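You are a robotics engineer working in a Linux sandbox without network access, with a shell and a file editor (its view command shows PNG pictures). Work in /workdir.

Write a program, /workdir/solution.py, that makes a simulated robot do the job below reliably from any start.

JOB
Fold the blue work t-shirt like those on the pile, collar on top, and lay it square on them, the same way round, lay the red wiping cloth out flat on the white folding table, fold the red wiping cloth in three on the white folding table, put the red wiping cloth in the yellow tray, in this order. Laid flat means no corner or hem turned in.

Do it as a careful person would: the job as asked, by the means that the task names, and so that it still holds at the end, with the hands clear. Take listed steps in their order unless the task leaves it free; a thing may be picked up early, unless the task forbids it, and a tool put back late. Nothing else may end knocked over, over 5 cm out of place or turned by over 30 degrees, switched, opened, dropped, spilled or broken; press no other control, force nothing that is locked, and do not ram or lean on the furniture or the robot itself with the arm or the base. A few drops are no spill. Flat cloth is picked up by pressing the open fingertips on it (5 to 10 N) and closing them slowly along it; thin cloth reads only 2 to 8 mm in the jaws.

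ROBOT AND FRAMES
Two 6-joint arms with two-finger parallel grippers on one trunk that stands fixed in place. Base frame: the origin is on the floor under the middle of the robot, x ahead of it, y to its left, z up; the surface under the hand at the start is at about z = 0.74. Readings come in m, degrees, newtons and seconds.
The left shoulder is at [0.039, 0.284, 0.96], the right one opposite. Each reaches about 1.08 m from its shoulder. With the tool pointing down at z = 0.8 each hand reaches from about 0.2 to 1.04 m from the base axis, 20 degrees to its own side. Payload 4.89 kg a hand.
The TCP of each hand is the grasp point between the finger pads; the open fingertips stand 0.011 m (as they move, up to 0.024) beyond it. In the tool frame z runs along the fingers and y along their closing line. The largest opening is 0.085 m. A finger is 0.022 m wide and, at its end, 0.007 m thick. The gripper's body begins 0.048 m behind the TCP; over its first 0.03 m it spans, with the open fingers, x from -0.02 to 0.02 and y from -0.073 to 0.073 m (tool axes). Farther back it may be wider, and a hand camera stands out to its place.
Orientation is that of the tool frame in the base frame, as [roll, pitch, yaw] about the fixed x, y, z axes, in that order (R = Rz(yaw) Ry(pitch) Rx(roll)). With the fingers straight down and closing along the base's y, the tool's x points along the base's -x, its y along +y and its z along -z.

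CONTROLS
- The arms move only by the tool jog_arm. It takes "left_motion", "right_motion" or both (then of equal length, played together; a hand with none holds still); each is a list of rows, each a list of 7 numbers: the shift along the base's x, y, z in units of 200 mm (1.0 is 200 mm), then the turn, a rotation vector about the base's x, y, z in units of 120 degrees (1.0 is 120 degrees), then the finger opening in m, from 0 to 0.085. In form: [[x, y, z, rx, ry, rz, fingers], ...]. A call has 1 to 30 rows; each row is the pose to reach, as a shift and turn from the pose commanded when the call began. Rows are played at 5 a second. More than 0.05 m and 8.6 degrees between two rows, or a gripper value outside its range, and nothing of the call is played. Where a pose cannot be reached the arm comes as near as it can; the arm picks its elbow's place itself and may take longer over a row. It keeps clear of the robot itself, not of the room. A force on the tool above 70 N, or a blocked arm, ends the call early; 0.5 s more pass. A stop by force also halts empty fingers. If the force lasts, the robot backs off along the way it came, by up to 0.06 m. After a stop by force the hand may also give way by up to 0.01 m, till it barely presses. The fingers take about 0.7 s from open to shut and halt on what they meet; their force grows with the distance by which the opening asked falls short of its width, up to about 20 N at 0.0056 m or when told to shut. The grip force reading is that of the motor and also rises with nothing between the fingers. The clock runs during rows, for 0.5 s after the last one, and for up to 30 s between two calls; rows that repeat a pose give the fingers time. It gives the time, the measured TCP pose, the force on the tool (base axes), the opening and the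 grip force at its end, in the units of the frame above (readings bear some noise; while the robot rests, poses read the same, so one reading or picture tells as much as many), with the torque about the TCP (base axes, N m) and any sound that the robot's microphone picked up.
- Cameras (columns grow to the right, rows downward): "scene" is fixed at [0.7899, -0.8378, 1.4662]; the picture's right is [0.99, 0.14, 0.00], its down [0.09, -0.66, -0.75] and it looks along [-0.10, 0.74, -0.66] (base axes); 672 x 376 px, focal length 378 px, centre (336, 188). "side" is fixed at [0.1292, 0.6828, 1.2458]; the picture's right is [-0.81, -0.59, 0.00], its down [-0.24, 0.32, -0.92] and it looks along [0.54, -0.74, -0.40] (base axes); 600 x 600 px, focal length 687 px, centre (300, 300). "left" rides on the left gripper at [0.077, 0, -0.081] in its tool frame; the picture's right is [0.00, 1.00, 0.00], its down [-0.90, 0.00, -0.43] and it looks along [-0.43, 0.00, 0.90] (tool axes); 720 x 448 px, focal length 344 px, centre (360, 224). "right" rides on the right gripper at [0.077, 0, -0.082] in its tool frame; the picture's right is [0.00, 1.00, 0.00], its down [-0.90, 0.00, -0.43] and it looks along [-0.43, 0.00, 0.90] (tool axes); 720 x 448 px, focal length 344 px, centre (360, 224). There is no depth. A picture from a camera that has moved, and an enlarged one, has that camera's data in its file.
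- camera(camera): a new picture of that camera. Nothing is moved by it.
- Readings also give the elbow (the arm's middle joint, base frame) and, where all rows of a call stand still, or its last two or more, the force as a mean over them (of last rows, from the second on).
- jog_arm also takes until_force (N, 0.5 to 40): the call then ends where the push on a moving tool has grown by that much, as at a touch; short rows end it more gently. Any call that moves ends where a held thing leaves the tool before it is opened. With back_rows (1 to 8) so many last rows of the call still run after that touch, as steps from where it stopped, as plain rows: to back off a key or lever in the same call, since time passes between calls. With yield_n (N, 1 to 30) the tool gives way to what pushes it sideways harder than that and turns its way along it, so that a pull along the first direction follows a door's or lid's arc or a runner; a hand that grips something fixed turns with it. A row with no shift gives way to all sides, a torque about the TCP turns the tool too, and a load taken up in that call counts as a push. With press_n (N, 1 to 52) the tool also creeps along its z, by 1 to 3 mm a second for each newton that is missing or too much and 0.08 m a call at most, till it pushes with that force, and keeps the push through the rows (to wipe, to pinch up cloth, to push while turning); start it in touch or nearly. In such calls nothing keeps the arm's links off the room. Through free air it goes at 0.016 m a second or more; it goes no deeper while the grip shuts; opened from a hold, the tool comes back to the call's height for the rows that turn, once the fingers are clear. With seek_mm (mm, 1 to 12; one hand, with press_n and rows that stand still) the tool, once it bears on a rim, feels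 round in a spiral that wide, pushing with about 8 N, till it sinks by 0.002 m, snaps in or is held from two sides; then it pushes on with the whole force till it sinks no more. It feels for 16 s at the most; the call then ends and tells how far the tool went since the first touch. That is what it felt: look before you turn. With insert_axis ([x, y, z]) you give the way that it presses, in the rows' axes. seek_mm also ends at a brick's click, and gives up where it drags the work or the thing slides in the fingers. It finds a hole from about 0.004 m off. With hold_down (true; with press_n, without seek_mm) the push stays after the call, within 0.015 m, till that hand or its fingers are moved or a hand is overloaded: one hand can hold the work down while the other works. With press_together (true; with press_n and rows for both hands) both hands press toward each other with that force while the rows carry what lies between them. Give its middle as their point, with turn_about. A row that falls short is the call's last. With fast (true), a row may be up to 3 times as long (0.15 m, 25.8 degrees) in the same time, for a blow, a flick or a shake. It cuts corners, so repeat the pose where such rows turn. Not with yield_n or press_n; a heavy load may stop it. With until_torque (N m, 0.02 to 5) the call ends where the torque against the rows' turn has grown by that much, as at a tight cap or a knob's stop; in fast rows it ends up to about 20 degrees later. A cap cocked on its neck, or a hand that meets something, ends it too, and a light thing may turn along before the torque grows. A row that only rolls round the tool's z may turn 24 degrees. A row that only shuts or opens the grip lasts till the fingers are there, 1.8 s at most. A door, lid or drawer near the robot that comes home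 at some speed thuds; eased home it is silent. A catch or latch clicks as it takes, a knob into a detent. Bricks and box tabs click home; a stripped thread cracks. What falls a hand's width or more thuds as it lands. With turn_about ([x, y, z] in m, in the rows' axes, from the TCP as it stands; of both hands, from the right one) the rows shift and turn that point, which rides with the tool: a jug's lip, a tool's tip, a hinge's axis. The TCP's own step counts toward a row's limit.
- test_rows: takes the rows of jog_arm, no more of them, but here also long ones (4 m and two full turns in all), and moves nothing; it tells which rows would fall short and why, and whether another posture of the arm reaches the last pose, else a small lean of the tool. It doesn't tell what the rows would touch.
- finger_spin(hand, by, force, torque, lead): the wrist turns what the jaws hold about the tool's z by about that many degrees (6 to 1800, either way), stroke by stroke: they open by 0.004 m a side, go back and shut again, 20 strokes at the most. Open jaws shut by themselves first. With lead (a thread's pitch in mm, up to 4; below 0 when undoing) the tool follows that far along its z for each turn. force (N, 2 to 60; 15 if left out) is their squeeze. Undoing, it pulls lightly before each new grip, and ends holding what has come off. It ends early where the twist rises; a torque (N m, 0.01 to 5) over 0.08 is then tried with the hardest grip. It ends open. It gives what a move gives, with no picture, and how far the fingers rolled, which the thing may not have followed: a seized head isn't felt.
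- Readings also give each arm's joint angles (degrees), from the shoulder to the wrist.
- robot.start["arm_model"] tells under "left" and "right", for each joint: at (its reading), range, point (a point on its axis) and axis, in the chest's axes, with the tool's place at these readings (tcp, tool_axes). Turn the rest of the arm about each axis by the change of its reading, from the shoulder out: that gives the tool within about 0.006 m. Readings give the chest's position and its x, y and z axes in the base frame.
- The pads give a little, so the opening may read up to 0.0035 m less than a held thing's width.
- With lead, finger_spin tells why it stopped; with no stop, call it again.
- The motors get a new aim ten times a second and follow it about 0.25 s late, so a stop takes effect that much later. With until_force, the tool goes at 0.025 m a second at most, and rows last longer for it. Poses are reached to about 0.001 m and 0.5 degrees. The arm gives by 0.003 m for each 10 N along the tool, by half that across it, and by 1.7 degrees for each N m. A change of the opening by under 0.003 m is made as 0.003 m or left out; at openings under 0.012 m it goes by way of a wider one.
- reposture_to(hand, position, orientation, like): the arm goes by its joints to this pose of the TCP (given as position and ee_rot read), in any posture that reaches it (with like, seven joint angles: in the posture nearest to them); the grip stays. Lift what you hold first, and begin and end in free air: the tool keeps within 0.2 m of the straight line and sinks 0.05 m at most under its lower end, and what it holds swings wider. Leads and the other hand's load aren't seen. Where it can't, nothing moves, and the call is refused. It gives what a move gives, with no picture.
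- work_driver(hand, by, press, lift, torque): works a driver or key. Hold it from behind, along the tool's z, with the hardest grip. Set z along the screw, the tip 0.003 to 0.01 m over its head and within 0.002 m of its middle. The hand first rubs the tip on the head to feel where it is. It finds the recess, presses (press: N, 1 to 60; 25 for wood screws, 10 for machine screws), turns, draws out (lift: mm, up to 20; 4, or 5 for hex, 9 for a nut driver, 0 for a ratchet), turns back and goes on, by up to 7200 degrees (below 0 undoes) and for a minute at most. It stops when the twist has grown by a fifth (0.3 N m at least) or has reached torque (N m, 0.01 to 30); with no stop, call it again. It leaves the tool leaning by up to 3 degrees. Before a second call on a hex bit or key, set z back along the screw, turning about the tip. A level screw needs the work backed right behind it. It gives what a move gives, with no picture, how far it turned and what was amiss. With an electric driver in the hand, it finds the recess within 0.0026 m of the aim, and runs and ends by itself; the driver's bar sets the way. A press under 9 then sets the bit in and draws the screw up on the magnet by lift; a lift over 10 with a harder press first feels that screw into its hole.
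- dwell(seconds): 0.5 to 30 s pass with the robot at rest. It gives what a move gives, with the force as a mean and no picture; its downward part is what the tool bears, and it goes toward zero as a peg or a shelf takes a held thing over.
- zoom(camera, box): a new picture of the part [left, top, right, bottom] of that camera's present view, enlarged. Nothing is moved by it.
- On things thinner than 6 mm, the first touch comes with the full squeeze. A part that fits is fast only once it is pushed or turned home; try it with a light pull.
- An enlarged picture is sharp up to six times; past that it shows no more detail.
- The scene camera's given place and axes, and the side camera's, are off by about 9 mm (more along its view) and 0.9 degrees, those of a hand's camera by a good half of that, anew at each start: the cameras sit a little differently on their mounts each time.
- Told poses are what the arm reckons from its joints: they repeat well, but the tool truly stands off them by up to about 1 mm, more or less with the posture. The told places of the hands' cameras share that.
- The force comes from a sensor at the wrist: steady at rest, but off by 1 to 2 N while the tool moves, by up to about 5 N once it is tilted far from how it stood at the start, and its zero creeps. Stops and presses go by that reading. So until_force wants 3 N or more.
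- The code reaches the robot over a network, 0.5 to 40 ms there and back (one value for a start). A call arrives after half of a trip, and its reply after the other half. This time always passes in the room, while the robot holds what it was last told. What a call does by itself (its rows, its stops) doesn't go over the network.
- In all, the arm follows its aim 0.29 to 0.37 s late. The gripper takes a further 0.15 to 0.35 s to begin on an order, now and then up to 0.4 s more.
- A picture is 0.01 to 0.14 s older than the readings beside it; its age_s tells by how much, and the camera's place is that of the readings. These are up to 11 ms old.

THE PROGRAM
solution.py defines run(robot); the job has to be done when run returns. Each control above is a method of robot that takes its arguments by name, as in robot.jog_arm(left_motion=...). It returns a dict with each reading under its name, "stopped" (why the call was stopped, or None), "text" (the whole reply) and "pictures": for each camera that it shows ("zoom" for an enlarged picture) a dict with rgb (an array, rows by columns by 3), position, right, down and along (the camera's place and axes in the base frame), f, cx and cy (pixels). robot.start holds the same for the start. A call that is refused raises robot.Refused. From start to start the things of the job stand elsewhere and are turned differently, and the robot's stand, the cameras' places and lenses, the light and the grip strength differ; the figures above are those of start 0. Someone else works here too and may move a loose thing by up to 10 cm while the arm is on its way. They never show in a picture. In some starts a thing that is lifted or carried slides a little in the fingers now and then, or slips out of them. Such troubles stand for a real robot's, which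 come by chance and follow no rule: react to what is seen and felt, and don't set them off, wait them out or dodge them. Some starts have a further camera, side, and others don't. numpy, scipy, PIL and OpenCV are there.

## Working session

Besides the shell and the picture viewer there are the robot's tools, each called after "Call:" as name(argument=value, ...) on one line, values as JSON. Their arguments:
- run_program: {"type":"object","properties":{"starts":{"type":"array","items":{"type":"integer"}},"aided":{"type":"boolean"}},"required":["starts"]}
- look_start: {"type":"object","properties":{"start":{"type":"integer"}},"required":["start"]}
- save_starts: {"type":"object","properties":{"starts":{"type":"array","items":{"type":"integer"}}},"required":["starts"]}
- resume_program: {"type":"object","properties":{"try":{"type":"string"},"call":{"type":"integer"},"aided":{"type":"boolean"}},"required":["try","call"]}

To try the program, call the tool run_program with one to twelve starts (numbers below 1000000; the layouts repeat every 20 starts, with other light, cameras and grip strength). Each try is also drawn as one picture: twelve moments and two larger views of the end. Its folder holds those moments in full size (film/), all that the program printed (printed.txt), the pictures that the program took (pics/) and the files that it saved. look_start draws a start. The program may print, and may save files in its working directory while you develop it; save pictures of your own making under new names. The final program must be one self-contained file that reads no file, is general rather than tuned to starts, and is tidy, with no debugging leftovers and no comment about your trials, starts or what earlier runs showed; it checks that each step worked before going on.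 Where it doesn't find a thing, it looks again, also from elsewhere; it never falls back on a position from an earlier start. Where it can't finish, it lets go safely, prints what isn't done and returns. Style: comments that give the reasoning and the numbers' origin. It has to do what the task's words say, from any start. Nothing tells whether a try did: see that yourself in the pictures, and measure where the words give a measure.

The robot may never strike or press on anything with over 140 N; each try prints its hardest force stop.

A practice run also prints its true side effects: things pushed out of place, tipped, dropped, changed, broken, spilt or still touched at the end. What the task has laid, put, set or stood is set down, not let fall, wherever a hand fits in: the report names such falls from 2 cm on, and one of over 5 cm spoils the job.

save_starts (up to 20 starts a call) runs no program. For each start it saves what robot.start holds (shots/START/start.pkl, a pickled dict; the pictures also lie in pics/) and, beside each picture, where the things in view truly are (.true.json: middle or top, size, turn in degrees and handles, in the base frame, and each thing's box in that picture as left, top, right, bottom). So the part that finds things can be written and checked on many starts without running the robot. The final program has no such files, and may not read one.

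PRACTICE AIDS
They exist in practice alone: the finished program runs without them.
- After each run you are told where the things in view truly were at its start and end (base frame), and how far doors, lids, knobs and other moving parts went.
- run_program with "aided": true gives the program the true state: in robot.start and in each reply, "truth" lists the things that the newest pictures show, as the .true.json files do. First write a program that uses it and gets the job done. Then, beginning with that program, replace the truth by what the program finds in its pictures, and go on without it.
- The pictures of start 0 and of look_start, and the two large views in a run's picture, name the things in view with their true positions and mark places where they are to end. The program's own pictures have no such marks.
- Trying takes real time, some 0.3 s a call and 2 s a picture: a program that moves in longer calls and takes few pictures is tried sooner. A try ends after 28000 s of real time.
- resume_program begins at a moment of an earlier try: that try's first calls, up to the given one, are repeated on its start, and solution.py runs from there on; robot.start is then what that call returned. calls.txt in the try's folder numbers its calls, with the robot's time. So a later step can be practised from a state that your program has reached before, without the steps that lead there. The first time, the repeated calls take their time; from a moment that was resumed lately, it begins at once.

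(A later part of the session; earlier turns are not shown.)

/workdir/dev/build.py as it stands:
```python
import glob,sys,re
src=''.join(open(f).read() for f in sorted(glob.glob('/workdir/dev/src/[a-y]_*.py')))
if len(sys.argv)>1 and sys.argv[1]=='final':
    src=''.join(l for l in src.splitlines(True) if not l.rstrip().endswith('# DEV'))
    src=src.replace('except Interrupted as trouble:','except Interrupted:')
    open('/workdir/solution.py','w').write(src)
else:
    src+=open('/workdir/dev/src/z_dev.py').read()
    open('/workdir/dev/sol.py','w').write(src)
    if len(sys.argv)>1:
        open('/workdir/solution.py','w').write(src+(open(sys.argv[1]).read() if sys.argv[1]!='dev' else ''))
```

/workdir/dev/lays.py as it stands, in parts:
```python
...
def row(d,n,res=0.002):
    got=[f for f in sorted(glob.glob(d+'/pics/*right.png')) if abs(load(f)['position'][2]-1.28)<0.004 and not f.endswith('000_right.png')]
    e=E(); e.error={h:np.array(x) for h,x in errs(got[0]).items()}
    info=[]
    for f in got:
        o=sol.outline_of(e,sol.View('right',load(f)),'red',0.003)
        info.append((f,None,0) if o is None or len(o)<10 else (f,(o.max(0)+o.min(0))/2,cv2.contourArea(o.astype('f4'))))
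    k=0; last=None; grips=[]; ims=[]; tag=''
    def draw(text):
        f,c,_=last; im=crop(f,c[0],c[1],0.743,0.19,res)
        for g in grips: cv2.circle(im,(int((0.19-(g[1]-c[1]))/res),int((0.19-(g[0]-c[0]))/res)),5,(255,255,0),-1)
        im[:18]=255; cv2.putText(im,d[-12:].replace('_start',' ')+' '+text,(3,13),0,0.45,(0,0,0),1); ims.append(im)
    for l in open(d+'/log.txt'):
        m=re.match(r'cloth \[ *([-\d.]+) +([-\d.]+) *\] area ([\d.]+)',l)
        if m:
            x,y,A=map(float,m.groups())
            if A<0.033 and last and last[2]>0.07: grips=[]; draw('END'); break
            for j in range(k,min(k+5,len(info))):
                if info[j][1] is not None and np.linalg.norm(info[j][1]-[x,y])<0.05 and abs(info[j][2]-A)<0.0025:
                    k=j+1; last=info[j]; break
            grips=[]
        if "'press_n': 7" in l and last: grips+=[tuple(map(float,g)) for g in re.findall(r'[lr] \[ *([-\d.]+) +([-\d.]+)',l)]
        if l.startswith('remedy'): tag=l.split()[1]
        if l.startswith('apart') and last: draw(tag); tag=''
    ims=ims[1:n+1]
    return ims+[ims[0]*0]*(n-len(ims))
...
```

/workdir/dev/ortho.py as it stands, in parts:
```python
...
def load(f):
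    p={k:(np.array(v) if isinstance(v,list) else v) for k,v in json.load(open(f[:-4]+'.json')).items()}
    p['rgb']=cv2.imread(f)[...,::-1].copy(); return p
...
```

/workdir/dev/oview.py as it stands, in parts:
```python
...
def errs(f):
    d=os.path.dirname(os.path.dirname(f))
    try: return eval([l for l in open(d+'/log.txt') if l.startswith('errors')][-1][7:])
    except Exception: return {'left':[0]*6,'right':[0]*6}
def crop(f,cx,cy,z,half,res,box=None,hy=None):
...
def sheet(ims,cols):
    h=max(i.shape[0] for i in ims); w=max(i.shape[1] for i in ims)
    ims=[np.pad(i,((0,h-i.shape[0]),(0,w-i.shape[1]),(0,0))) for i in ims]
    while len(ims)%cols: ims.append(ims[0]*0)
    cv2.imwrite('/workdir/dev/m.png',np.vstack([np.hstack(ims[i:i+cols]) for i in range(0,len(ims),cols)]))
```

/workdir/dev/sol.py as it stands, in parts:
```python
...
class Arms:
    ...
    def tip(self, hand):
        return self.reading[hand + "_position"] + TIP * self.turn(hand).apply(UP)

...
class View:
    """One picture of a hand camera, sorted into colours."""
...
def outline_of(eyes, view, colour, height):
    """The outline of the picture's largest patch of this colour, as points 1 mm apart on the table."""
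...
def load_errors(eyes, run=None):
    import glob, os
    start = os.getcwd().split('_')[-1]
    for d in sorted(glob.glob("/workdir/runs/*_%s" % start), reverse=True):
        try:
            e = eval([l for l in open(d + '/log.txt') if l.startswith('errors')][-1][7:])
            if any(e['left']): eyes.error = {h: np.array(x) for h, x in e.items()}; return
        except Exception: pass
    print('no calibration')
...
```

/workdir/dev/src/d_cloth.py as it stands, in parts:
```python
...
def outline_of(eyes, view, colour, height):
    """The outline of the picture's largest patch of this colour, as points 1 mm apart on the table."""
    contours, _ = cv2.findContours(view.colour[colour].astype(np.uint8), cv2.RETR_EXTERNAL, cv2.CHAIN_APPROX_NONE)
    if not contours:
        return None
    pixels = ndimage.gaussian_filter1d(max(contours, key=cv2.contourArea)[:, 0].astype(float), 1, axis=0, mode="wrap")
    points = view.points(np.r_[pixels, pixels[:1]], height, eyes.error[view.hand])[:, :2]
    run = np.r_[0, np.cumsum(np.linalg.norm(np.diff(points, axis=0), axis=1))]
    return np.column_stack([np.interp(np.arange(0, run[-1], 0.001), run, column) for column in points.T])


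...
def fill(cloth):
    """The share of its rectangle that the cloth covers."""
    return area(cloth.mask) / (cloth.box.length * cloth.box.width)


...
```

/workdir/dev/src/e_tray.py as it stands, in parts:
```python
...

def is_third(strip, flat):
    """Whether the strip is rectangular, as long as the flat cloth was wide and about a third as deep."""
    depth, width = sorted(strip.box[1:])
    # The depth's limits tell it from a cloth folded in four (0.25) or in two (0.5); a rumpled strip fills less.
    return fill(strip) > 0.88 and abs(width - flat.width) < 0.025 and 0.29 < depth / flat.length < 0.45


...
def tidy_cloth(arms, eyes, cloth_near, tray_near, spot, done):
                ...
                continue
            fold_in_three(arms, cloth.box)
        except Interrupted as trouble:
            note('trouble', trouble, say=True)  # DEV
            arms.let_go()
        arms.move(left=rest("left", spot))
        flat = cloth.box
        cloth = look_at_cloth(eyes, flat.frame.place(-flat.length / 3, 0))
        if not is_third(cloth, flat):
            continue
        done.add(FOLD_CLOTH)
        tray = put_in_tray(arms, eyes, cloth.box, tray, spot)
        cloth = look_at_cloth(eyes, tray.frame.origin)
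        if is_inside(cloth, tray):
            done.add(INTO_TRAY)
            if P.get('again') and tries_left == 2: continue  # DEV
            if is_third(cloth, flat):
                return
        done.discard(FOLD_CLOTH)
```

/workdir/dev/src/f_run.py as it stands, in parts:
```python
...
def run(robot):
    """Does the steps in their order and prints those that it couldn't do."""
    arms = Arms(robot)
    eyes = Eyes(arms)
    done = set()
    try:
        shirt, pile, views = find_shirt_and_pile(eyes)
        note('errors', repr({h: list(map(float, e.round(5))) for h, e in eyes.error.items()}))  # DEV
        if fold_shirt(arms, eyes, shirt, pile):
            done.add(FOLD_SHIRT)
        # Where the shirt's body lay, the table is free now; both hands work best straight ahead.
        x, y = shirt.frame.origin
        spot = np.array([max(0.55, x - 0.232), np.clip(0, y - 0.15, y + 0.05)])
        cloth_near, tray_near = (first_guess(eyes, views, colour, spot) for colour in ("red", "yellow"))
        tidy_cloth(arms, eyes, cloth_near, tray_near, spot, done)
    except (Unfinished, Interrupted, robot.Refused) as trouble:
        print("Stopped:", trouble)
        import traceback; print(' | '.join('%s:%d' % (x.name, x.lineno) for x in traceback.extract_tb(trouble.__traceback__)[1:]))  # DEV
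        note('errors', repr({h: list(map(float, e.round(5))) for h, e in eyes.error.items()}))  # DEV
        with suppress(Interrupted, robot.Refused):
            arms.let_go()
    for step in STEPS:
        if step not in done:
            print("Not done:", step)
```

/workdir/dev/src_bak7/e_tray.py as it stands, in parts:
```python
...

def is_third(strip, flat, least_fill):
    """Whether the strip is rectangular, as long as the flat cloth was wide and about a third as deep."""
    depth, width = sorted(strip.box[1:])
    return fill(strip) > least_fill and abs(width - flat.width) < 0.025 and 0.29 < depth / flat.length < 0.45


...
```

```bash
cd /workdir/dev; python3 build.py; python3 - <<'EOF'
from oview import *
import sol,glob,re
class E: pass
ims=[]
def last(d,nth=-1,lo=0.018,hi=0.034):
    got=[f for f in sorted(glob.glob('../runs/'+d+'/pics/*right.png')) if abs(load(f)['position'][2]-1.28)<0.004 and not f.endswith('000_right.png')]
    e=E(); e.error={h:np.array(x) for h,x in errs(got[0]).items()}
    return got,e
for d,A in (('090_start335',252),('092_start335',231),('092_start335',249),('092_start217',272),('092_start309',261),('092_start313',278),('090_start324',260),('088_start248',240)):
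    got,e=last(d); l=[l for l in open('../runs/'+d+'/log.txt') if 'area 0.0%d'%A in l][0 if d!='092_start217' else -1]
    c=np.array(list(map(float,re.match(r'cloth \[ *([-\d.]+) +([-\d.]+)',l).groups()))); best=None
    for f in got:
        o=sol.outline_of(e,sol.View('right',load(f)),'red',0.003)
        if o is None or len(o)<10: continue
        s=np.linalg.norm((o.max(0)+o.min(0))/2-c)/0.01+abs(cv2.contourArea(o.astype('f4'))+0.0004-A/1e4)/0.0003
        if best is None or s<best[0]: best=(s,f)
    im=crop(best[1],*c,0.745,0.16,0.0009); cv2.putText(im,re.search(r'fill ([\d.]+)',l).group(1),(3,345),0,0.6,(255,0,0),2); ims.append(im)
sheet(ims,4)
EOF
```

```text
(no output)
```

View /workdir/dev/m.png

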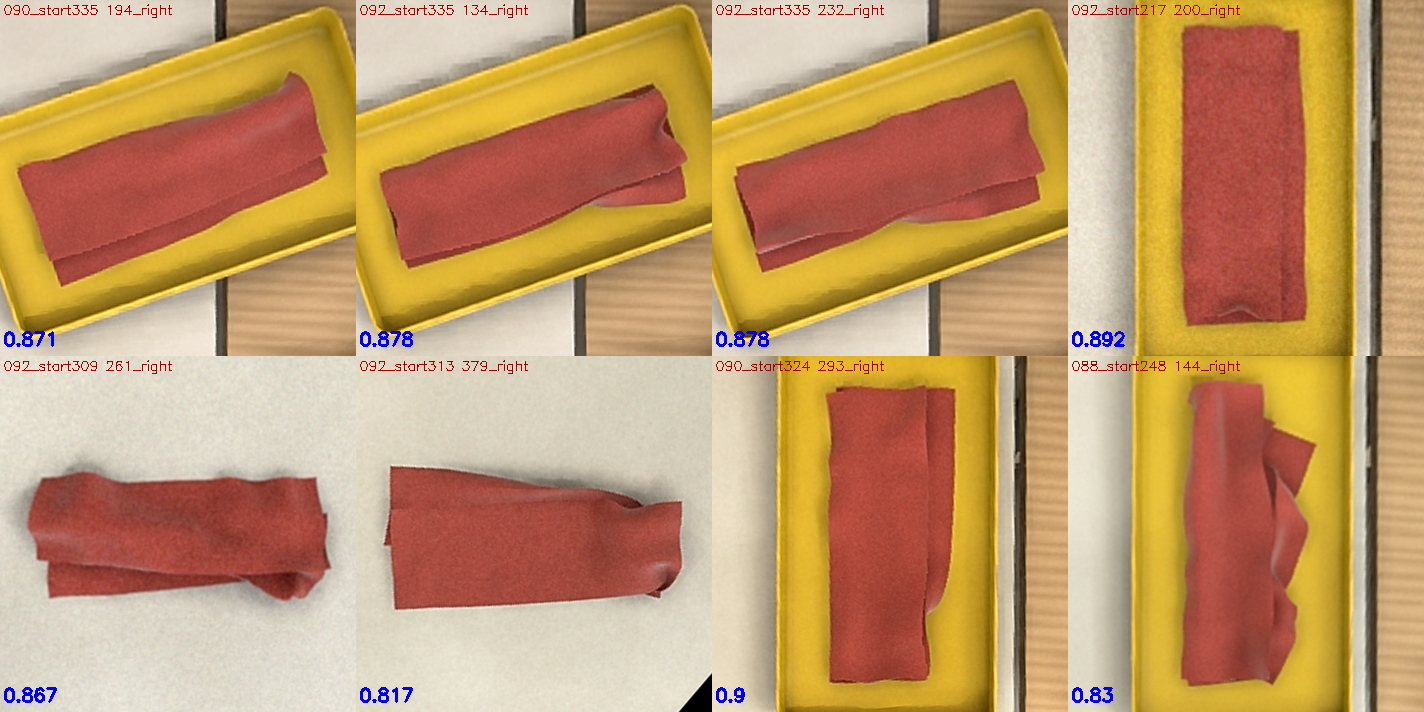

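```bash
cd /workdir/dev; python3 - <<'EOF'
def edit(path, *pairs):
    s = open(path).read()
    for a, b in pairs:
        assert s.count(a) == 1, (path, s.count(a), a)
        s = s.replace(a, b)
    open(path, 'w').write(s)
edit('src/e_tray.py',
('''def is_third(strip, flat):
''', '''def is_third(strip, flat, least_fill):
'''),
('''    # The depth's limits tell it from a cloth folded in four (0.25) or in two (0.5); a rumpled strip fills less.
    return fill(strip) > 0.88 and''', '''    # The depth's limits tell it from a cloth folded in four (0.25) or in two (0.5).
    return fill(strip) > least_fill and'''),
('''        if not is_third(cloth, flat):
''', '''        # A straight strip fills 95 % of its rectangle, one with a wavy end 90 %, a rumpled one under 85 %.
        if not is_third(cloth, flat, 0.88 if tries_left else 0.85):
'''),
('''            if is_third(cloth, flat):
''', '''            if is_third(cloth, flat, 0.85):
'''))
edit('src/d_cloth.py',
('''    if not contours:
        return None
''', '''    if not contours: return None  # DEV
'''))
edit('src/f_run.py',
('''    except (Unfinished, Interrupted, robot.Refused) as trouble:
''', '''    except (Unfinished, Interrupted, robot.Refused, ValueError) as trouble:   # ValueError: nothing there to measure
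'''))
EOF
python3 build.py; python3 build.py final; cp ../solution.py final_candidate2.py; awk 'length>120{print FNR": "length}' ../solution.py; grep -nE '\bnote\(|\btrace\(|\btell\(|\bP\.|DEV|open\(' ../solution.py; wc -l ../solution.py; sed -n '/^def flatten_cloth/,/^def square_up/p;/^def tidy_cloth/,$p' ../solution.py
```

```text
1441 ../solution.py
def flatten_cloth(arms, eyes, cloth, spot):
    """Lays the cloth out again and again till it is flat. Returns it as it lies in the end.

    A lay opens the trailing hem for sure, but can't open a fold that is caught in a grip.
    """
    trailing, shares, remedies = 0, [], cycle(("flip", "turn"))
    for number in range(16):
        # What so many lays haven't changed is a crease's rounding, not a corner turned in.
        if is_flat(cloth, strict=number <= 8):
            break
        folded, remedy = openness(cloth) < 0.7, None
        # Two lays, one from either end, have brought nothing: folds are caught in the grips, or creased.
        if (len(shares) > 2 and shares[-1] < shares[-3] + 0.02
                or folded and len(shares) > 1 and abs(shares[-1] - shares[-2]) < 0.01):
            remedy, shares = "hang" if folded else next(remedies), []
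        elif has_lengthwise_fold(cloth) or not folded and not best_hem(cloth, spot):
            remedy = "turn"
        try:
            if remedy == "turn":   # so that the side hems are taken next
                cloth = slide_round(arms, eyes, cloth, np.copysign(90, cloth.box.frame.yaw) - cloth.box.frame.yaw, spot)
                trailing = 0
            # The hem that trailed in the last lay is the next to be taken, so that every corner gets its turn.
            pair = None if remedy == "hang" else best_hem(cloth, cloth.box.frame.origin + [0.14 * trailing, 0])
            corners = [corner for corner in cloth.corners[:3] if reaches("left", corner.point)]
            if pair or corners:
                trailing, turn = take_hem(arms, *pair) if pair else draw_out(arms, eyes, corners[0], spot, number > 0)
                # Trailing the other way, the cloth comes to lie on its other face, with the creases on top.
                flipped = bool(remedy == "flip" and pair)
                trailing *= -1 if flipped else 1
                before = openness(cloth)
                lay_out(arms, spot, trailing, turn, slack=before < 0.9, wipe=not flipped)
                arms.move(left=rest("left", spot))
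                cloth = look_at_cloth(eyes, spot - [0.03 * trailing, 0])
                if flipped and before > NEARLY_OPEN:
                    cloth = brush_corners(arms, eyes, cloth, trailing, spot)
                yaws = [90 - 90 * trailing] * (not flipped) + [90, -90]
                cloth = touch_up(arms, eyes, cloth, spot, yaws, brush=number > 0)
                shares.append(openness(cloth))
                continue
            fetch(arms, cloth, spot)
        except Interrupted:
            arms.let_go()
            shares.append(openness(cloth))
        arms.move(left=rest("left", spot))
        cloth = look_at_cloth(eyes, spot)
    return cloth


def square_up(arms, eyes, cloth, spot):
def tidy_cloth(arms, eyes, cloth_near, tray_near, spot, done):
    """Lays the cloth flat, folds it and puts it in the tray; starts over where the fold doesn't come out or last."""
    tray = look_at_tray(eyes, tray_near)
    cloth = look_at_cloth(eyes, cloth_near)
    for tries_left in (2, 1, 0):
        done -= {FOLD_CLOTH, INTO_TRAY}
        cloth = flatten_cloth(arms, eyes, cloth, spot)
        if is_flat(cloth, strict=False):
            done.add(LAY_FLAT)
        elif openness(cloth) < 0.9:
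            raise Unfinished("the wiping cloth doesn't come open")
        try:
            # From 0.06 m left of the middle on, the left hand also reaches a tray that stands beside the cloth.
            cloth = square_up(arms, eyes, cloth, np.array([spot[0], max(spot[1], 0.06)]))
            if tries_left and openness(cloth) < 0.94:   # a hem has turned in on the way
                continue
            fold_in_three(arms, cloth.box)
        except Interrupted:
            arms.let_go()
        arms.move(left=rest("left", spot))
        flat = cloth.box
        cloth = look_at_cloth(eyes, flat.frame.place(-flat.length / 3, 0))
        # A straight strip fills 95 % of its rectangle, one with a wavy end 90 %, a rumpled one under 85 %.
        if not is_third(cloth, flat, 0.88 if tries_left else 0.85):
            continue
        done.add(FOLD_CLOTH)
        tray = put_in_tray(arms, eyes, cloth.box, tray, spot)
        cloth = look_at_cloth(eyes, tray.frame.origin)
        if is_inside(cloth, tray):
            done.add(INTO_TRAY)
            if is_third(cloth, flat, 0.85):
                return
        done.discard(FOLD_CLOTH)


# ---------------------------------------------------------------------------- the job

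def first_guess(eyes, views, colour, otherwise):
    """Where to look first for a thing of this colour: where the survey showed it."""
    found = patches(opened(eyes.chart(views, colour, 0.02)[0], 0.01), 0.008)
    return MAP[found[0]].mean(axis=0) if found else otherwise


def run(robot):
    """Does the steps in their order and prints those that it couldn't do."""
    arms = Arms(robot)
    eyes = Eyes(arms)
    done = set()
    try:
        shirt, pile, views = find_shirt_and_pile(eyes)
        if fold_shirt(arms, eyes, shirt, pile):
            done.add(FOLD_SHIRT)
        # Where the shirt's body lay, the table is free now; both hands work best straight ahead.
        x, y = shirt.frame.origin
        spot = np.array([max(0.55, x - 0.232), np.clip(0, y - 0.15, y + 0.05)])
        cloth_near, tray_near = (first_guess(eyes, views, colour, spot) for colour in ("red", "yellow"))
        tidy_cloth(arms, eyes, cloth_near, tray_near, spot, done)
    except (Unfinished, Interrupted, robot.Refused, ValueError) as trouble:   # ValueError: nothing there to measure
        print("Stopped:", trouble)
        with suppress(Interrupted, robot.Refused):
            arms.let_go()
    for step in STEPS:
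        if step not in done:
            print("Not done:", step)
```

```bash
cd /workdir; wc -l solution.py; grep -n "A lay opens\|Two lays\|The hem that trailed" -r dev/src solution.py; ls dev/src
```

```text
1441 solution.py
dev/src/d_cloth.py:365:    A lay opens the trailing hem for sure, but can't open a fold that is caught in a grip.
dev/src/d_cloth.py:374:        # Two lays, one from either end, have brought nothing: folds are caught in the grips, or creased.
dev/src/d_cloth.py:385:            # The hem that trailed in the last lay is the next to be taken, so that every corner gets its turn.
solution.py:1197:    A lay opens the trailing hem for sure, but can't open a fold that is caught in a grip.
solution.py:1205:        # Two lays, one from either end, have brought nothing: folds are caught in the grips, or creased.
solution.py:1215:            # The hem that trailed in the last lay is the next to be taken, so that every corner gets its turn.
a_motion.py
b_sight.py
c_shirt.py
d_cloth.py
e_tray.py
f_run.py
z_dev.py
```

```bash
cd /workdir; sed -n 1,420p solution.py
```

```text
"""Folds a t-shirt onto its pile; lays a wiping cloth flat, folds it in three and puts it in a tray.

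Things are found by their colours in pictures of the hand cameras, which are projected on a map of the table.
The fixed cameras aren't used: they stand far off, look at a slant and are known less exactly.

Shirt: both sides are folded under to the pile's width. The strip is lifted one pile's length below the
collar, so that it hangs doubled, and is laid on the pile collar first. The pile is slid within both hands'
reach for that, and back afterwards.

Cloth: it is lifted by two corners and laid out trailing, hem after hem, till a picture shows its whole area and
four clean corners. Then it is folded like a Z and carried by both hands into the tray, which is likewise slid
near and back. Cloth never falls twice alike, so a picture follows every step and decides the next.

Lengths are in m, angles in degrees and forces in N. Heights count from the table top. "Far" and "near", "left"
and "right" are as the robot sees them.
"""
from collections import namedtuple
from contextlib import suppress
from itertools import combinations, cycle, product, takewhile

import cv2
import numpy as np
from scipy import ndimage
from scipy.optimize import least_squares
from scipy.spatial.transform import Rotation

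HANDS = ("left", "right")
SIDES = {"left": 1, "right": -1}
TABLE = 0.74        # height of the table top, from the robot's description
OPEN = 0.085        # the largest finger opening
FINGER = 0.007      # a finger's thickness at its end
SHOULDERS = {"left": np.array([0.06, 0.42]), "right": np.array([0.06, -0.42])}   # the arms' upright axes
UP = np.array([0.0, 0.0, 1.0])

STEPS = FOLD_SHIRT, LAY_FLAT, FOLD_CLOTH, INTO_TRAY = (
    "fold the t-shirt and lay it square on the pile", "lay the wiping cloth out flat",
    "fold the wiping cloth in three", "put the wiping cloth in the tray")


class Unfinished(Exception):
    """A step of the job can't be done."""


class Interrupted(Exception):
    """A move ended early: by force, out of reach, or because the cloth left the fingers."""


# ---------------------------------------------------------------------------- geometry

def heading(degrees):
    return np.array([np.cos(np.radians(degrees)), np.sin(np.radians(degrees))])


def bearing(vector):
    return np.degrees(np.arctan2(vector[1], vector[0]))


def wrapped(degrees):
    return (degrees + 180) % 360 - 180


def at(xy, height):
    """The point that lies `height` above the table at xy."""
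    return np.array([xy[0], xy[1], TABLE + height])


class Frame:
    """Level axes laid on a thing: u runs along `yaw`, v to the left of it."""

    def __init__(self, origin, yaw):
        self.origin, self.yaw = np.array(origin[:2], float), yaw
        self.u, self.v = heading(yaw), heading(yaw + 90)

    def place(self, u, v):
        return self.origin + u * self.u + v * self.v

    def local(self, points):
        return (points - self.origin) @ self.u, (points - self.origin) @ self.v


def tool(yaw=0.0, lean=0.0, roll=0.0):
    """Fingers down, closing across the heading `yaw`, the hand camera behind them.

    `lean` swings the fingertips along that heading, `roll` to its left.
    """
    return Rotation.from_euler("ZXY", [yaw, roll, 180 - lean], degrees=True)


def wrist_yaw(hand, turn):
    """The tool's heading, counted from the middle of what the last joint allows over the table."""
    # That middle follows the arm, which points about 25 degrees inward from its shoulder to the work.
    _, _, sine, cosine = (turn * tool().inv()).as_quat()
    return wrapped(2 * bearing((cosine, sine)) + 25 * SIDES[hand])


def swing_between(hand, start, goal):
    """The rotation vector from one turn to another: the long way round where the last joint would run out."""
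    swing = (goal * start.inv()).as_rotvec(degrees=True)
    if abs(wrist_yaw(hand, goal) - wrist_yaw(hand, start)) > 180:
        swing *= 1 - 360 / np.linalg.norm(swing)
    return swing


# ---------------------------------------------------------------------------- moving

TIP = 0.0245        # the shut fingertips stand this far beyond the TCP
EMPTY = 0.0012      # empty fingers read under 1 mm; pinched cloth reads 2 to 8 mm
ROW_STEP = 0.045    # with the TCP's swing about the tips, under the 0.05 m that a row may take
ROW_TURN = 8.3      # under the 8.6 degrees that a row may take

# A hand's pose by the place of its shut fingertips. None keeps what the hand has.
Pose = namedtuple("Pose", "tip turn gap", defaults=(None, None, None))
LIGHTLY = dict(press_n=4, insert_axis=[0, 0, -1])   # enough for the fingertips to take spread cloth along
SETTLE = [Pose()] * 5   # a press that starts 5 mm over the table takes a second to build up


def touching(point, turn, gap):
    """The pose in which the lowest edge of fingers opened by `gap` is at `point`."""
    # The fingers swing on links: wide open they end 0.011 m beyond the TCP.
    shorter = TIP - np.interp(gap, [0, 0.02, 0.05, 0.07, OPEN], [TIP, 0.0238, 0.0205, 0.016, 0.011])
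    across, _, along = turn.as_matrix().T
    # A leaning finger, 0.022 m wide, meets the table with a corner.
    return Pose(point + shorter * along + 0.011 * abs(across[2]) * UP, turn, gap)


def from_above(grip):
    """The way down to just over a grip: along the fingers, from higher than anything on the table stands."""
    return [grip._replace(tip=grip.tip - 0.15 * grip.turn.apply(UP)), grip._replace(tip=grip.tip + 0.03 * UP)]


class Arms:
    """Both arms, moved through lists of poses in the base frame."""

    def __init__(self, robot):
        self.robot = robot
        self.reading = robot.start
        self.asked = {hand: min(self.gap(hand), OPEN) for hand in HANDS}   # the openings last ordered

    def turn(self, hand):
        return Rotation.from_euler("xyz", self.reading[hand + "_ee_rot"], degrees=True)

    def tip(self, hand):
        return self.reading[hand + "_position"] + TIP * self.turn(hand).apply(UP)

    def gap(self, hand):
        return self.reading[hand + "_finger_gap"]

    def pose(self, hand):
        return Pose(self.tip(hand), self.turn(hand), self.asked[hand])

    def _rows(self, ways, step):
        """Cuts the hands' ways into rows; the hands pass their n-th poses together."""
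        now = {hand: self.pose(hand) for hand in ways}
        rows = {hand: [now[hand]] for hand in ways}
        for poses in zip(*ways.values()):
            goal = {hand: Pose(*(old if new is None else new for old, new in zip(now[hand], pose)))
                    for hand, pose in zip(ways, poses)}
            swing = {hand: swing_between(hand, now[hand].turn, goal[hand].turn) for hand in ways}
            count = max(max(np.linalg.norm(goal[hand].tip - now[hand].tip) / step,
                            np.linalg.norm(swing[hand]) / ROW_TURN, 1) for hand in ways)
            for hand in ways:
                a, b = now[hand], goal[hand]
                rows[hand] += [Pose(a.tip + k * (b.tip - a.tip),
                                    Rotation.from_rotvec(k * swing[hand], degrees=True) * a.turn,
                                    a.gap + k * (b.gap - a.gap))
                               for k in np.linspace(0, 1, int(np.ceil(count)) + 1)[1:]]
            now = goal
        return rows

    @staticmethod
    def _one_call(poses):
        """How many of the poses, the present one included, go into one call."""
        # A call takes 30 rows, and its turns are told from its start, so they stay under half a circle.
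        return len(list(takewhile(lambda pose: (pose.turn * poses[0].turn.inv()).magnitude() < 2.9, poses[:31])))

    @staticmethod
    def _encode(start, pose):
        """A row of jog_arm: the TCP's shift in units of 0.2 m, the turn in units of 120 degrees, the opening."""
        shift = pose.tip - start.tip - TIP * (pose.turn.apply(UP) - start.turn.apply(UP))
        swing = (pose.turn * start.turn.inv()).as_rotvec(degrees=True)
        return [*map(float, shift / 0.2), *map(float, swing / 120), float(np.clip(pose.gap, 0, OPEN))]

    def move(self, step=ROW_STEP, feel=None, **ways):
        """Moves the named hands, each to a pose or through a list of poses.

        `feel` holds jog_arm's force options; such a move may end anywhere on its way.
        Any other move that doesn't arrive raises Interrupted.
        """
        ways = {hand: way if isinstance(way, list) else [way] for hand, way in ways.items()}
        longest = max(map(len, ways.values()))
        rows = self._rows({hand: way + [Pose()] * (longest - len(way)) for hand, way in ways.items()}, step)
        while len(next(iter(rows.values()))) > 1:
            count = min(map(self._one_call, rows.values()))
            part = {hand: poses[:count] for hand, poses in rows.items()}
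            rows = {hand: poses[count - 1:] for hand, poses in rows.items()}
            motions = {hand + "_motion": [self._encode(poses[0], pose) for pose in poses[1:]]
                       for hand, poses in part.items()}
            self.reading = self.robot.jog_arm(**motions, **(feel or {}))
            self.asked.update({hand: poses[-1].gap for hand, poses in part.items()})
            stopped = self.reading["stopped"]
            if stopped and "left the tool" in stopped and all(self.asked[hand] > 0 for hand in part):
                # Cloth that only lay against open fingers has come away from them: go on from here.
                passed = np.argmin(np.sum([[np.linalg.norm(self.tip(hand) - pose.tip) for pose in poses[1:]]
                                           for hand, poses in part.items()], axis=0))
                return self.move(step, feel, **{hand: part[hand][1 + passed:] + rows[hand][1:] for hand in part})
            if stopped and feel and "left the tool" not in stopped:
                return
            if stopped:
                raise Interrupted(stopped)
            # Poses are reached to 1 mm, and the arm gives by a few more where it presses.
            if not feel and any(np.linalg.norm(self.tip(hand) - poses[-1].tip) > 0.02 for hand, poses in part.items()):
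                raise Interrupted("a pose was out of reach")

    def follow(self, *stations, **options):
        """Moves both hands through stations, each of which gives a pose for either hand."""
        self.move(**{hand: [poses[hand] for poses in stations] for hand in HANDS}, **options)

    def holds(self, hand):
        return self.asked[hand] == 0 and self.gap(hand) > EMPTY

    def pinch(self, closing=None, least=EMPTY, **poses):
        """From `poses` just over flat cloth: presses the open fingertips on it and shuts them along it.

        `closing` may give each hand's own list of poses for that. A hand that gathers less than `least`
        tries once more; Interrupted is raised if it is empty then.
        """
        closing = closing or {hand: [Pose(gap=pose.gap / 2), Pose(gap=0.0)] for hand, pose in poses.items()}
        for again in (False, True):
            if again:
                self.move(**{hand: [Pose(self.tip(hand) + 0.015 * UP * (not self.holds(hand)))]
                             + [Pose(gap=pose.gap)] * 3 for hand, pose in poses.items()})
            self.move(step=0.025, **poses)
            self.move(feel=dict(press_n=7, insert_axis=[0, 0, -1]),   # the middle of 5 to 10 N
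                      **{hand: SETTLE + closing[hand] for hand in poses})
            poses = {hand: pose for hand, pose in poses.items() if self.gap(hand) <= least}
            if not poses:
                return
        if not all(map(self.holds, poses)):
            raise Interrupted("a pinch stayed empty")

    def pinch_from_above(self, closing=None, least=EMPTY, **poses):
        """Comes down along the fingers and pinches."""
        self.move(**{hand: from_above(pose) for hand, pose in poses.items()})
        self.pinch(closing, least, **poses)

    def lift_off(self, *hands):
        """Raises the hands straight up, gently at first, so that the cloth under them stays."""
        self.move(**{hand: [Pose(self.tip(hand) + up * UP) for up in (0.02, 0.1)] for hand in hands})

    def let_go(self):
        """Sets down what the hands hold, wherever they are, and raises them clear."""
        def try_move(force, ways):
            # A slip may be told of once more in the next call, which it ends.
            for _ in range(3 if ways else 0):
                with suppress(Interrupted):
                    return self.move(feel=dict(until_force=force), **ways)

        # Down till the cloth bears; open; then up and toward the shoulders, where there is reach to spare.
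        try_move(6, {hand: Pose(at(self.tip(hand), 0.015)) for hand in HANDS if self.holds(hand)})
        try_move(40, {hand: [Pose(gap=max(self.asked[hand], 0.04))] * 4 for hand in HANDS})
        try_move(40, {hand: Pose(self.tip(hand) + np.r_[0.04 * heading(bearing(SHOULDERS[hand] - self.tip(hand)[:2])),
                                                       max(0, TABLE + 0.12 - self.tip(hand)[2])]) for hand in HANDS})


# ---------------------------------------------------------------------------- seeing

# Pictures are projected on a map of level cells that covers all that the arms can reach.
CELL = 0.002
MAP_X, MAP_Y = np.meshgrid(np.arange(0.1, 1.2, CELL), np.arange(-0.85, 0.95, CELL), indexing="ij")
MAP = np.dstack([MAP_X, MAP_Y])
CAMERA = np.array([0.077, 0.0, -0.081 - TIP])   # a hand camera's place from the fingertips, tool axes

Box = namedtuple("Box", "frame length width")   # a rectangle about its middle; length runs along u


def disc(radius):
    size = 2 * int(round(radius / CELL)) + 1
    return cv2.getStructuringElement(cv2.MORPH_ELLIPSE, (size, size))


def grown(mask, by):
    return cv2.dilate(mask.astype(np.uint8), disc(by)) > 0


def opened(mask, radius):
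    """The mask without its parts that are narrower than twice the radius."""
    return cv2.morphologyEx(mask.astype(np.uint8), cv2.MORPH_OPEN, disc(radius)) > 0


def area(mask):
    return np.count_nonzero(mask) * CELL ** 2


def patches(mask, least):
    """The mask's connected parts of at least the area `least`, the largest first."""
    labels, _ = ndimage.label(mask)
    sizes = np.bincount(labels.ravel())[1:] * CELL ** 2
    return [labels == k + 1 for k in np.argsort(-sizes) if sizes[k] >= least]


def cell_of(points):
    """Row and column on the map of points on the table."""
    cells = np.round((np.asarray(points)[..., :2] - MAP[0, 0]) / CELL).astype(int)
    return np.clip(cells[..., 0], 0, MAP.shape[0] - 1), np.clip(cells[..., 1], 0, MAP.shape[1] - 1)


class View:
    """One picture of a hand camera, sorted into colours."""

    def __init__(self, hand, picture):
        self.hand, self.picture = hand, picture
        image = cv2.GaussianBlur(picture["rgb"].astype(np.float32), (0, 0), 0.8) + 6   # 6: quiets dark grain
        light = image.mean(axis=2)
        pale = image.max(axis=2) < 1.45 * image.min(axis=2)
        # The white table is the brightest pale thing in view. Colour ratios against it don't depend
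        # on exposure, cast or shade; each limit lies about halfway between the thing and the table.
        white = np.median(image[pale & (light >= np.percentile(light[pale], 75))], axis=0)
        red, green, blue = np.log(image / white).transpose(2, 0, 1)
        self.light = light / white.mean()
        self.colour = {"blue": blue - red > 0.22,
                       "red": (red - green > 0.33) & (green - blue < 0.4 * (red - green)),
                       "yellow": (green - blue > 0.65) & (red - green < 0.35)}
        # The hand's own fingers are dark and rise from the picture's lower edge, by a third of it.
        fingers = (self.light < 0.6) & ~np.any(list(self.colour.values()), axis=0)
        fingers[:int(0.6 * len(fingers))] = False
        fingers = cv2.morphologyEx(fingers.astype(np.uint8), cv2.MORPH_OPEN, np.ones((9, 9), np.uint8))
        self.clear = cv2.dilate(fingers, np.ones((15, 15), np.uint8)) == 0

    def camera(self, error):
        """The camera's true place and axes, given the error (shift, turn) of its mount."""
        axes = np.array([self.picture[name] for name in ("right", "down", "along")])
        return self.picture["position"] + error[:3] @ axes, Rotation.from_rotvec(error[3:]).as_matrix() @ axes

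    def pixels(self, points, error):
        """Column and row at which points of the base frame show."""
        place, axes = self.camera(error)
        seen = (points - place) @ axes.T
        centre = np.array([self.picture["cx"], self.picture["cy"]]) - 0.5
        return centre + self.picture["f"] * seen[..., :2] / np.maximum(seen[..., 2:], 1e-3)

    def points(self, pixels, height, error):
        """Where the pixels' rays meet the level plane at this height."""
        place, axes = self.camera(error)
        centre = np.array([self.picture["cx"], self.picture["cy"]]) - 0.5
        rays = np.c_[(pixels - centre) / self.picture["f"], np.ones(len(pixels))] @ axes
        return place + rays * (TABLE + height - place[2]) / np.minimum(rays[:, 2:], -1e-3)


class Eyes:
    """Takes pictures with the hand cameras and lays them on the map."""

    def __init__(self, arms):
        self.arms = arms
        self.error = {hand: np.zeros(6) for hand in HANDS}

    @staticmethod
    def viewpoint(xy, height, yaw, lean=-10):
        """The pose with the camera `height` over xy.

        The camera looks 25 degrees ahead of the fingers and the part of its picture that they leave
        free is centred 15 degrees back, so at a lean of -10 that part lies right below it.
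        """
        turn = tool(yaw, lean)
        return Pose(at(xy, height) - turn.apply(CAMERA), turn, OPEN)

    @classmethod
    def toward(cls, hand, xy, height):
        """A viewpoint on xy from the hand's own side: above it, or as near to that as the arm easily gets."""
        way = xy - SHOULDERS[hand]
        back = max(0, np.linalg.norm(way) - 0.61)   # half a metre up, the hand doesn't get much farther out
        return cls.viewpoint(xy - back * heading(bearing(way)), height, bearing(way),
                             np.degrees(np.arctan2(back, height)) - 17)

    def shoot(self, hand):
        reply = self.arms.robot.camera(camera=hand)
        return View(hand, reply["pictures"][hand])

    def look(self, **poses):
        # The repeated pose lets the arm settle: a picture is older than the readings beside it.
        self.arms.move(**{hand: [pose, pose] for hand, pose in poses.items()})
        return [self.shoot(hand) for hand in poses]

    def project(self, view, images, height):
        """The images, which belong to the view, as they lie on the map at this height; 0 outside it."""
        cells = np.dstack([MAP, np.full(MAP.shape[:2], TABLE + height)])
        pixels = view.pixels(cells, self.error[view.hand]).astype(np.float32)
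        return [cv2.remap(image.astype(np.float32), pixels, None, cv2.INTER_LINEAR) for image in images]

    def chart(self, views, colour, height):
        """Where most of the views that see a cell show this colour, and which cells any of them sees."""
        votes, seen = sum(np.array(self.project(view, [view.colour[colour] & view.clear, view.clear], height))
                          for view in views)
        return (votes > seen / 2) & (seen > 0.5), seen > 0.5

    def find(self, colour, near, height, name):
        """The largest patch of a colour, seen whole by the right hand's camera, and that view.

        It looks at `near` first, then closer at a patch that is cut off, else over the rest of the table.
        """
        # From 0.54 m a picture covers about 0.5 by 1 m, so these five take in all that the hand reaches.
        elsewhere = [np.array(xy) for xy in ((0.55, -0.3), (0.85, -0.35), (0.8, 0.05), (0.5, 0.1), (0.55, -0.55))]
        for _ in range(8):
            view, = self.look(right=self.toward("right", near, 0.54))
            mask, seen = self.chart([view], colour, height)
            # Leads, labels and the prints on the shirts are thinner or smaller than this.
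            bodies = patches(opened(ndimage.binary_fill_holes(mask), 0.01), 0.008)
            if bodies:
                patch = next(part for part in patches(ndimage.binary_fill_holes(mask), 0) if part[bodies[0]].any())
                middle = MAP[patch].mean(axis=0)
                if seen[grown(patch, 0.006)].all() or np.linalg.norm(middle - near) < 0.03:
                    return patch, view
                near = middle
            elif elsewhere:
                near = elsewhere.pop(0)
        raise Unfinished(name + " can't be seen")

    def calibrate(self, views, flat):
        """Finds the mounts' errors that make the views agree on the blue outlines inside `flat`.

        Outline pixels of each view are carried over the table into the others, where a field of signed
```

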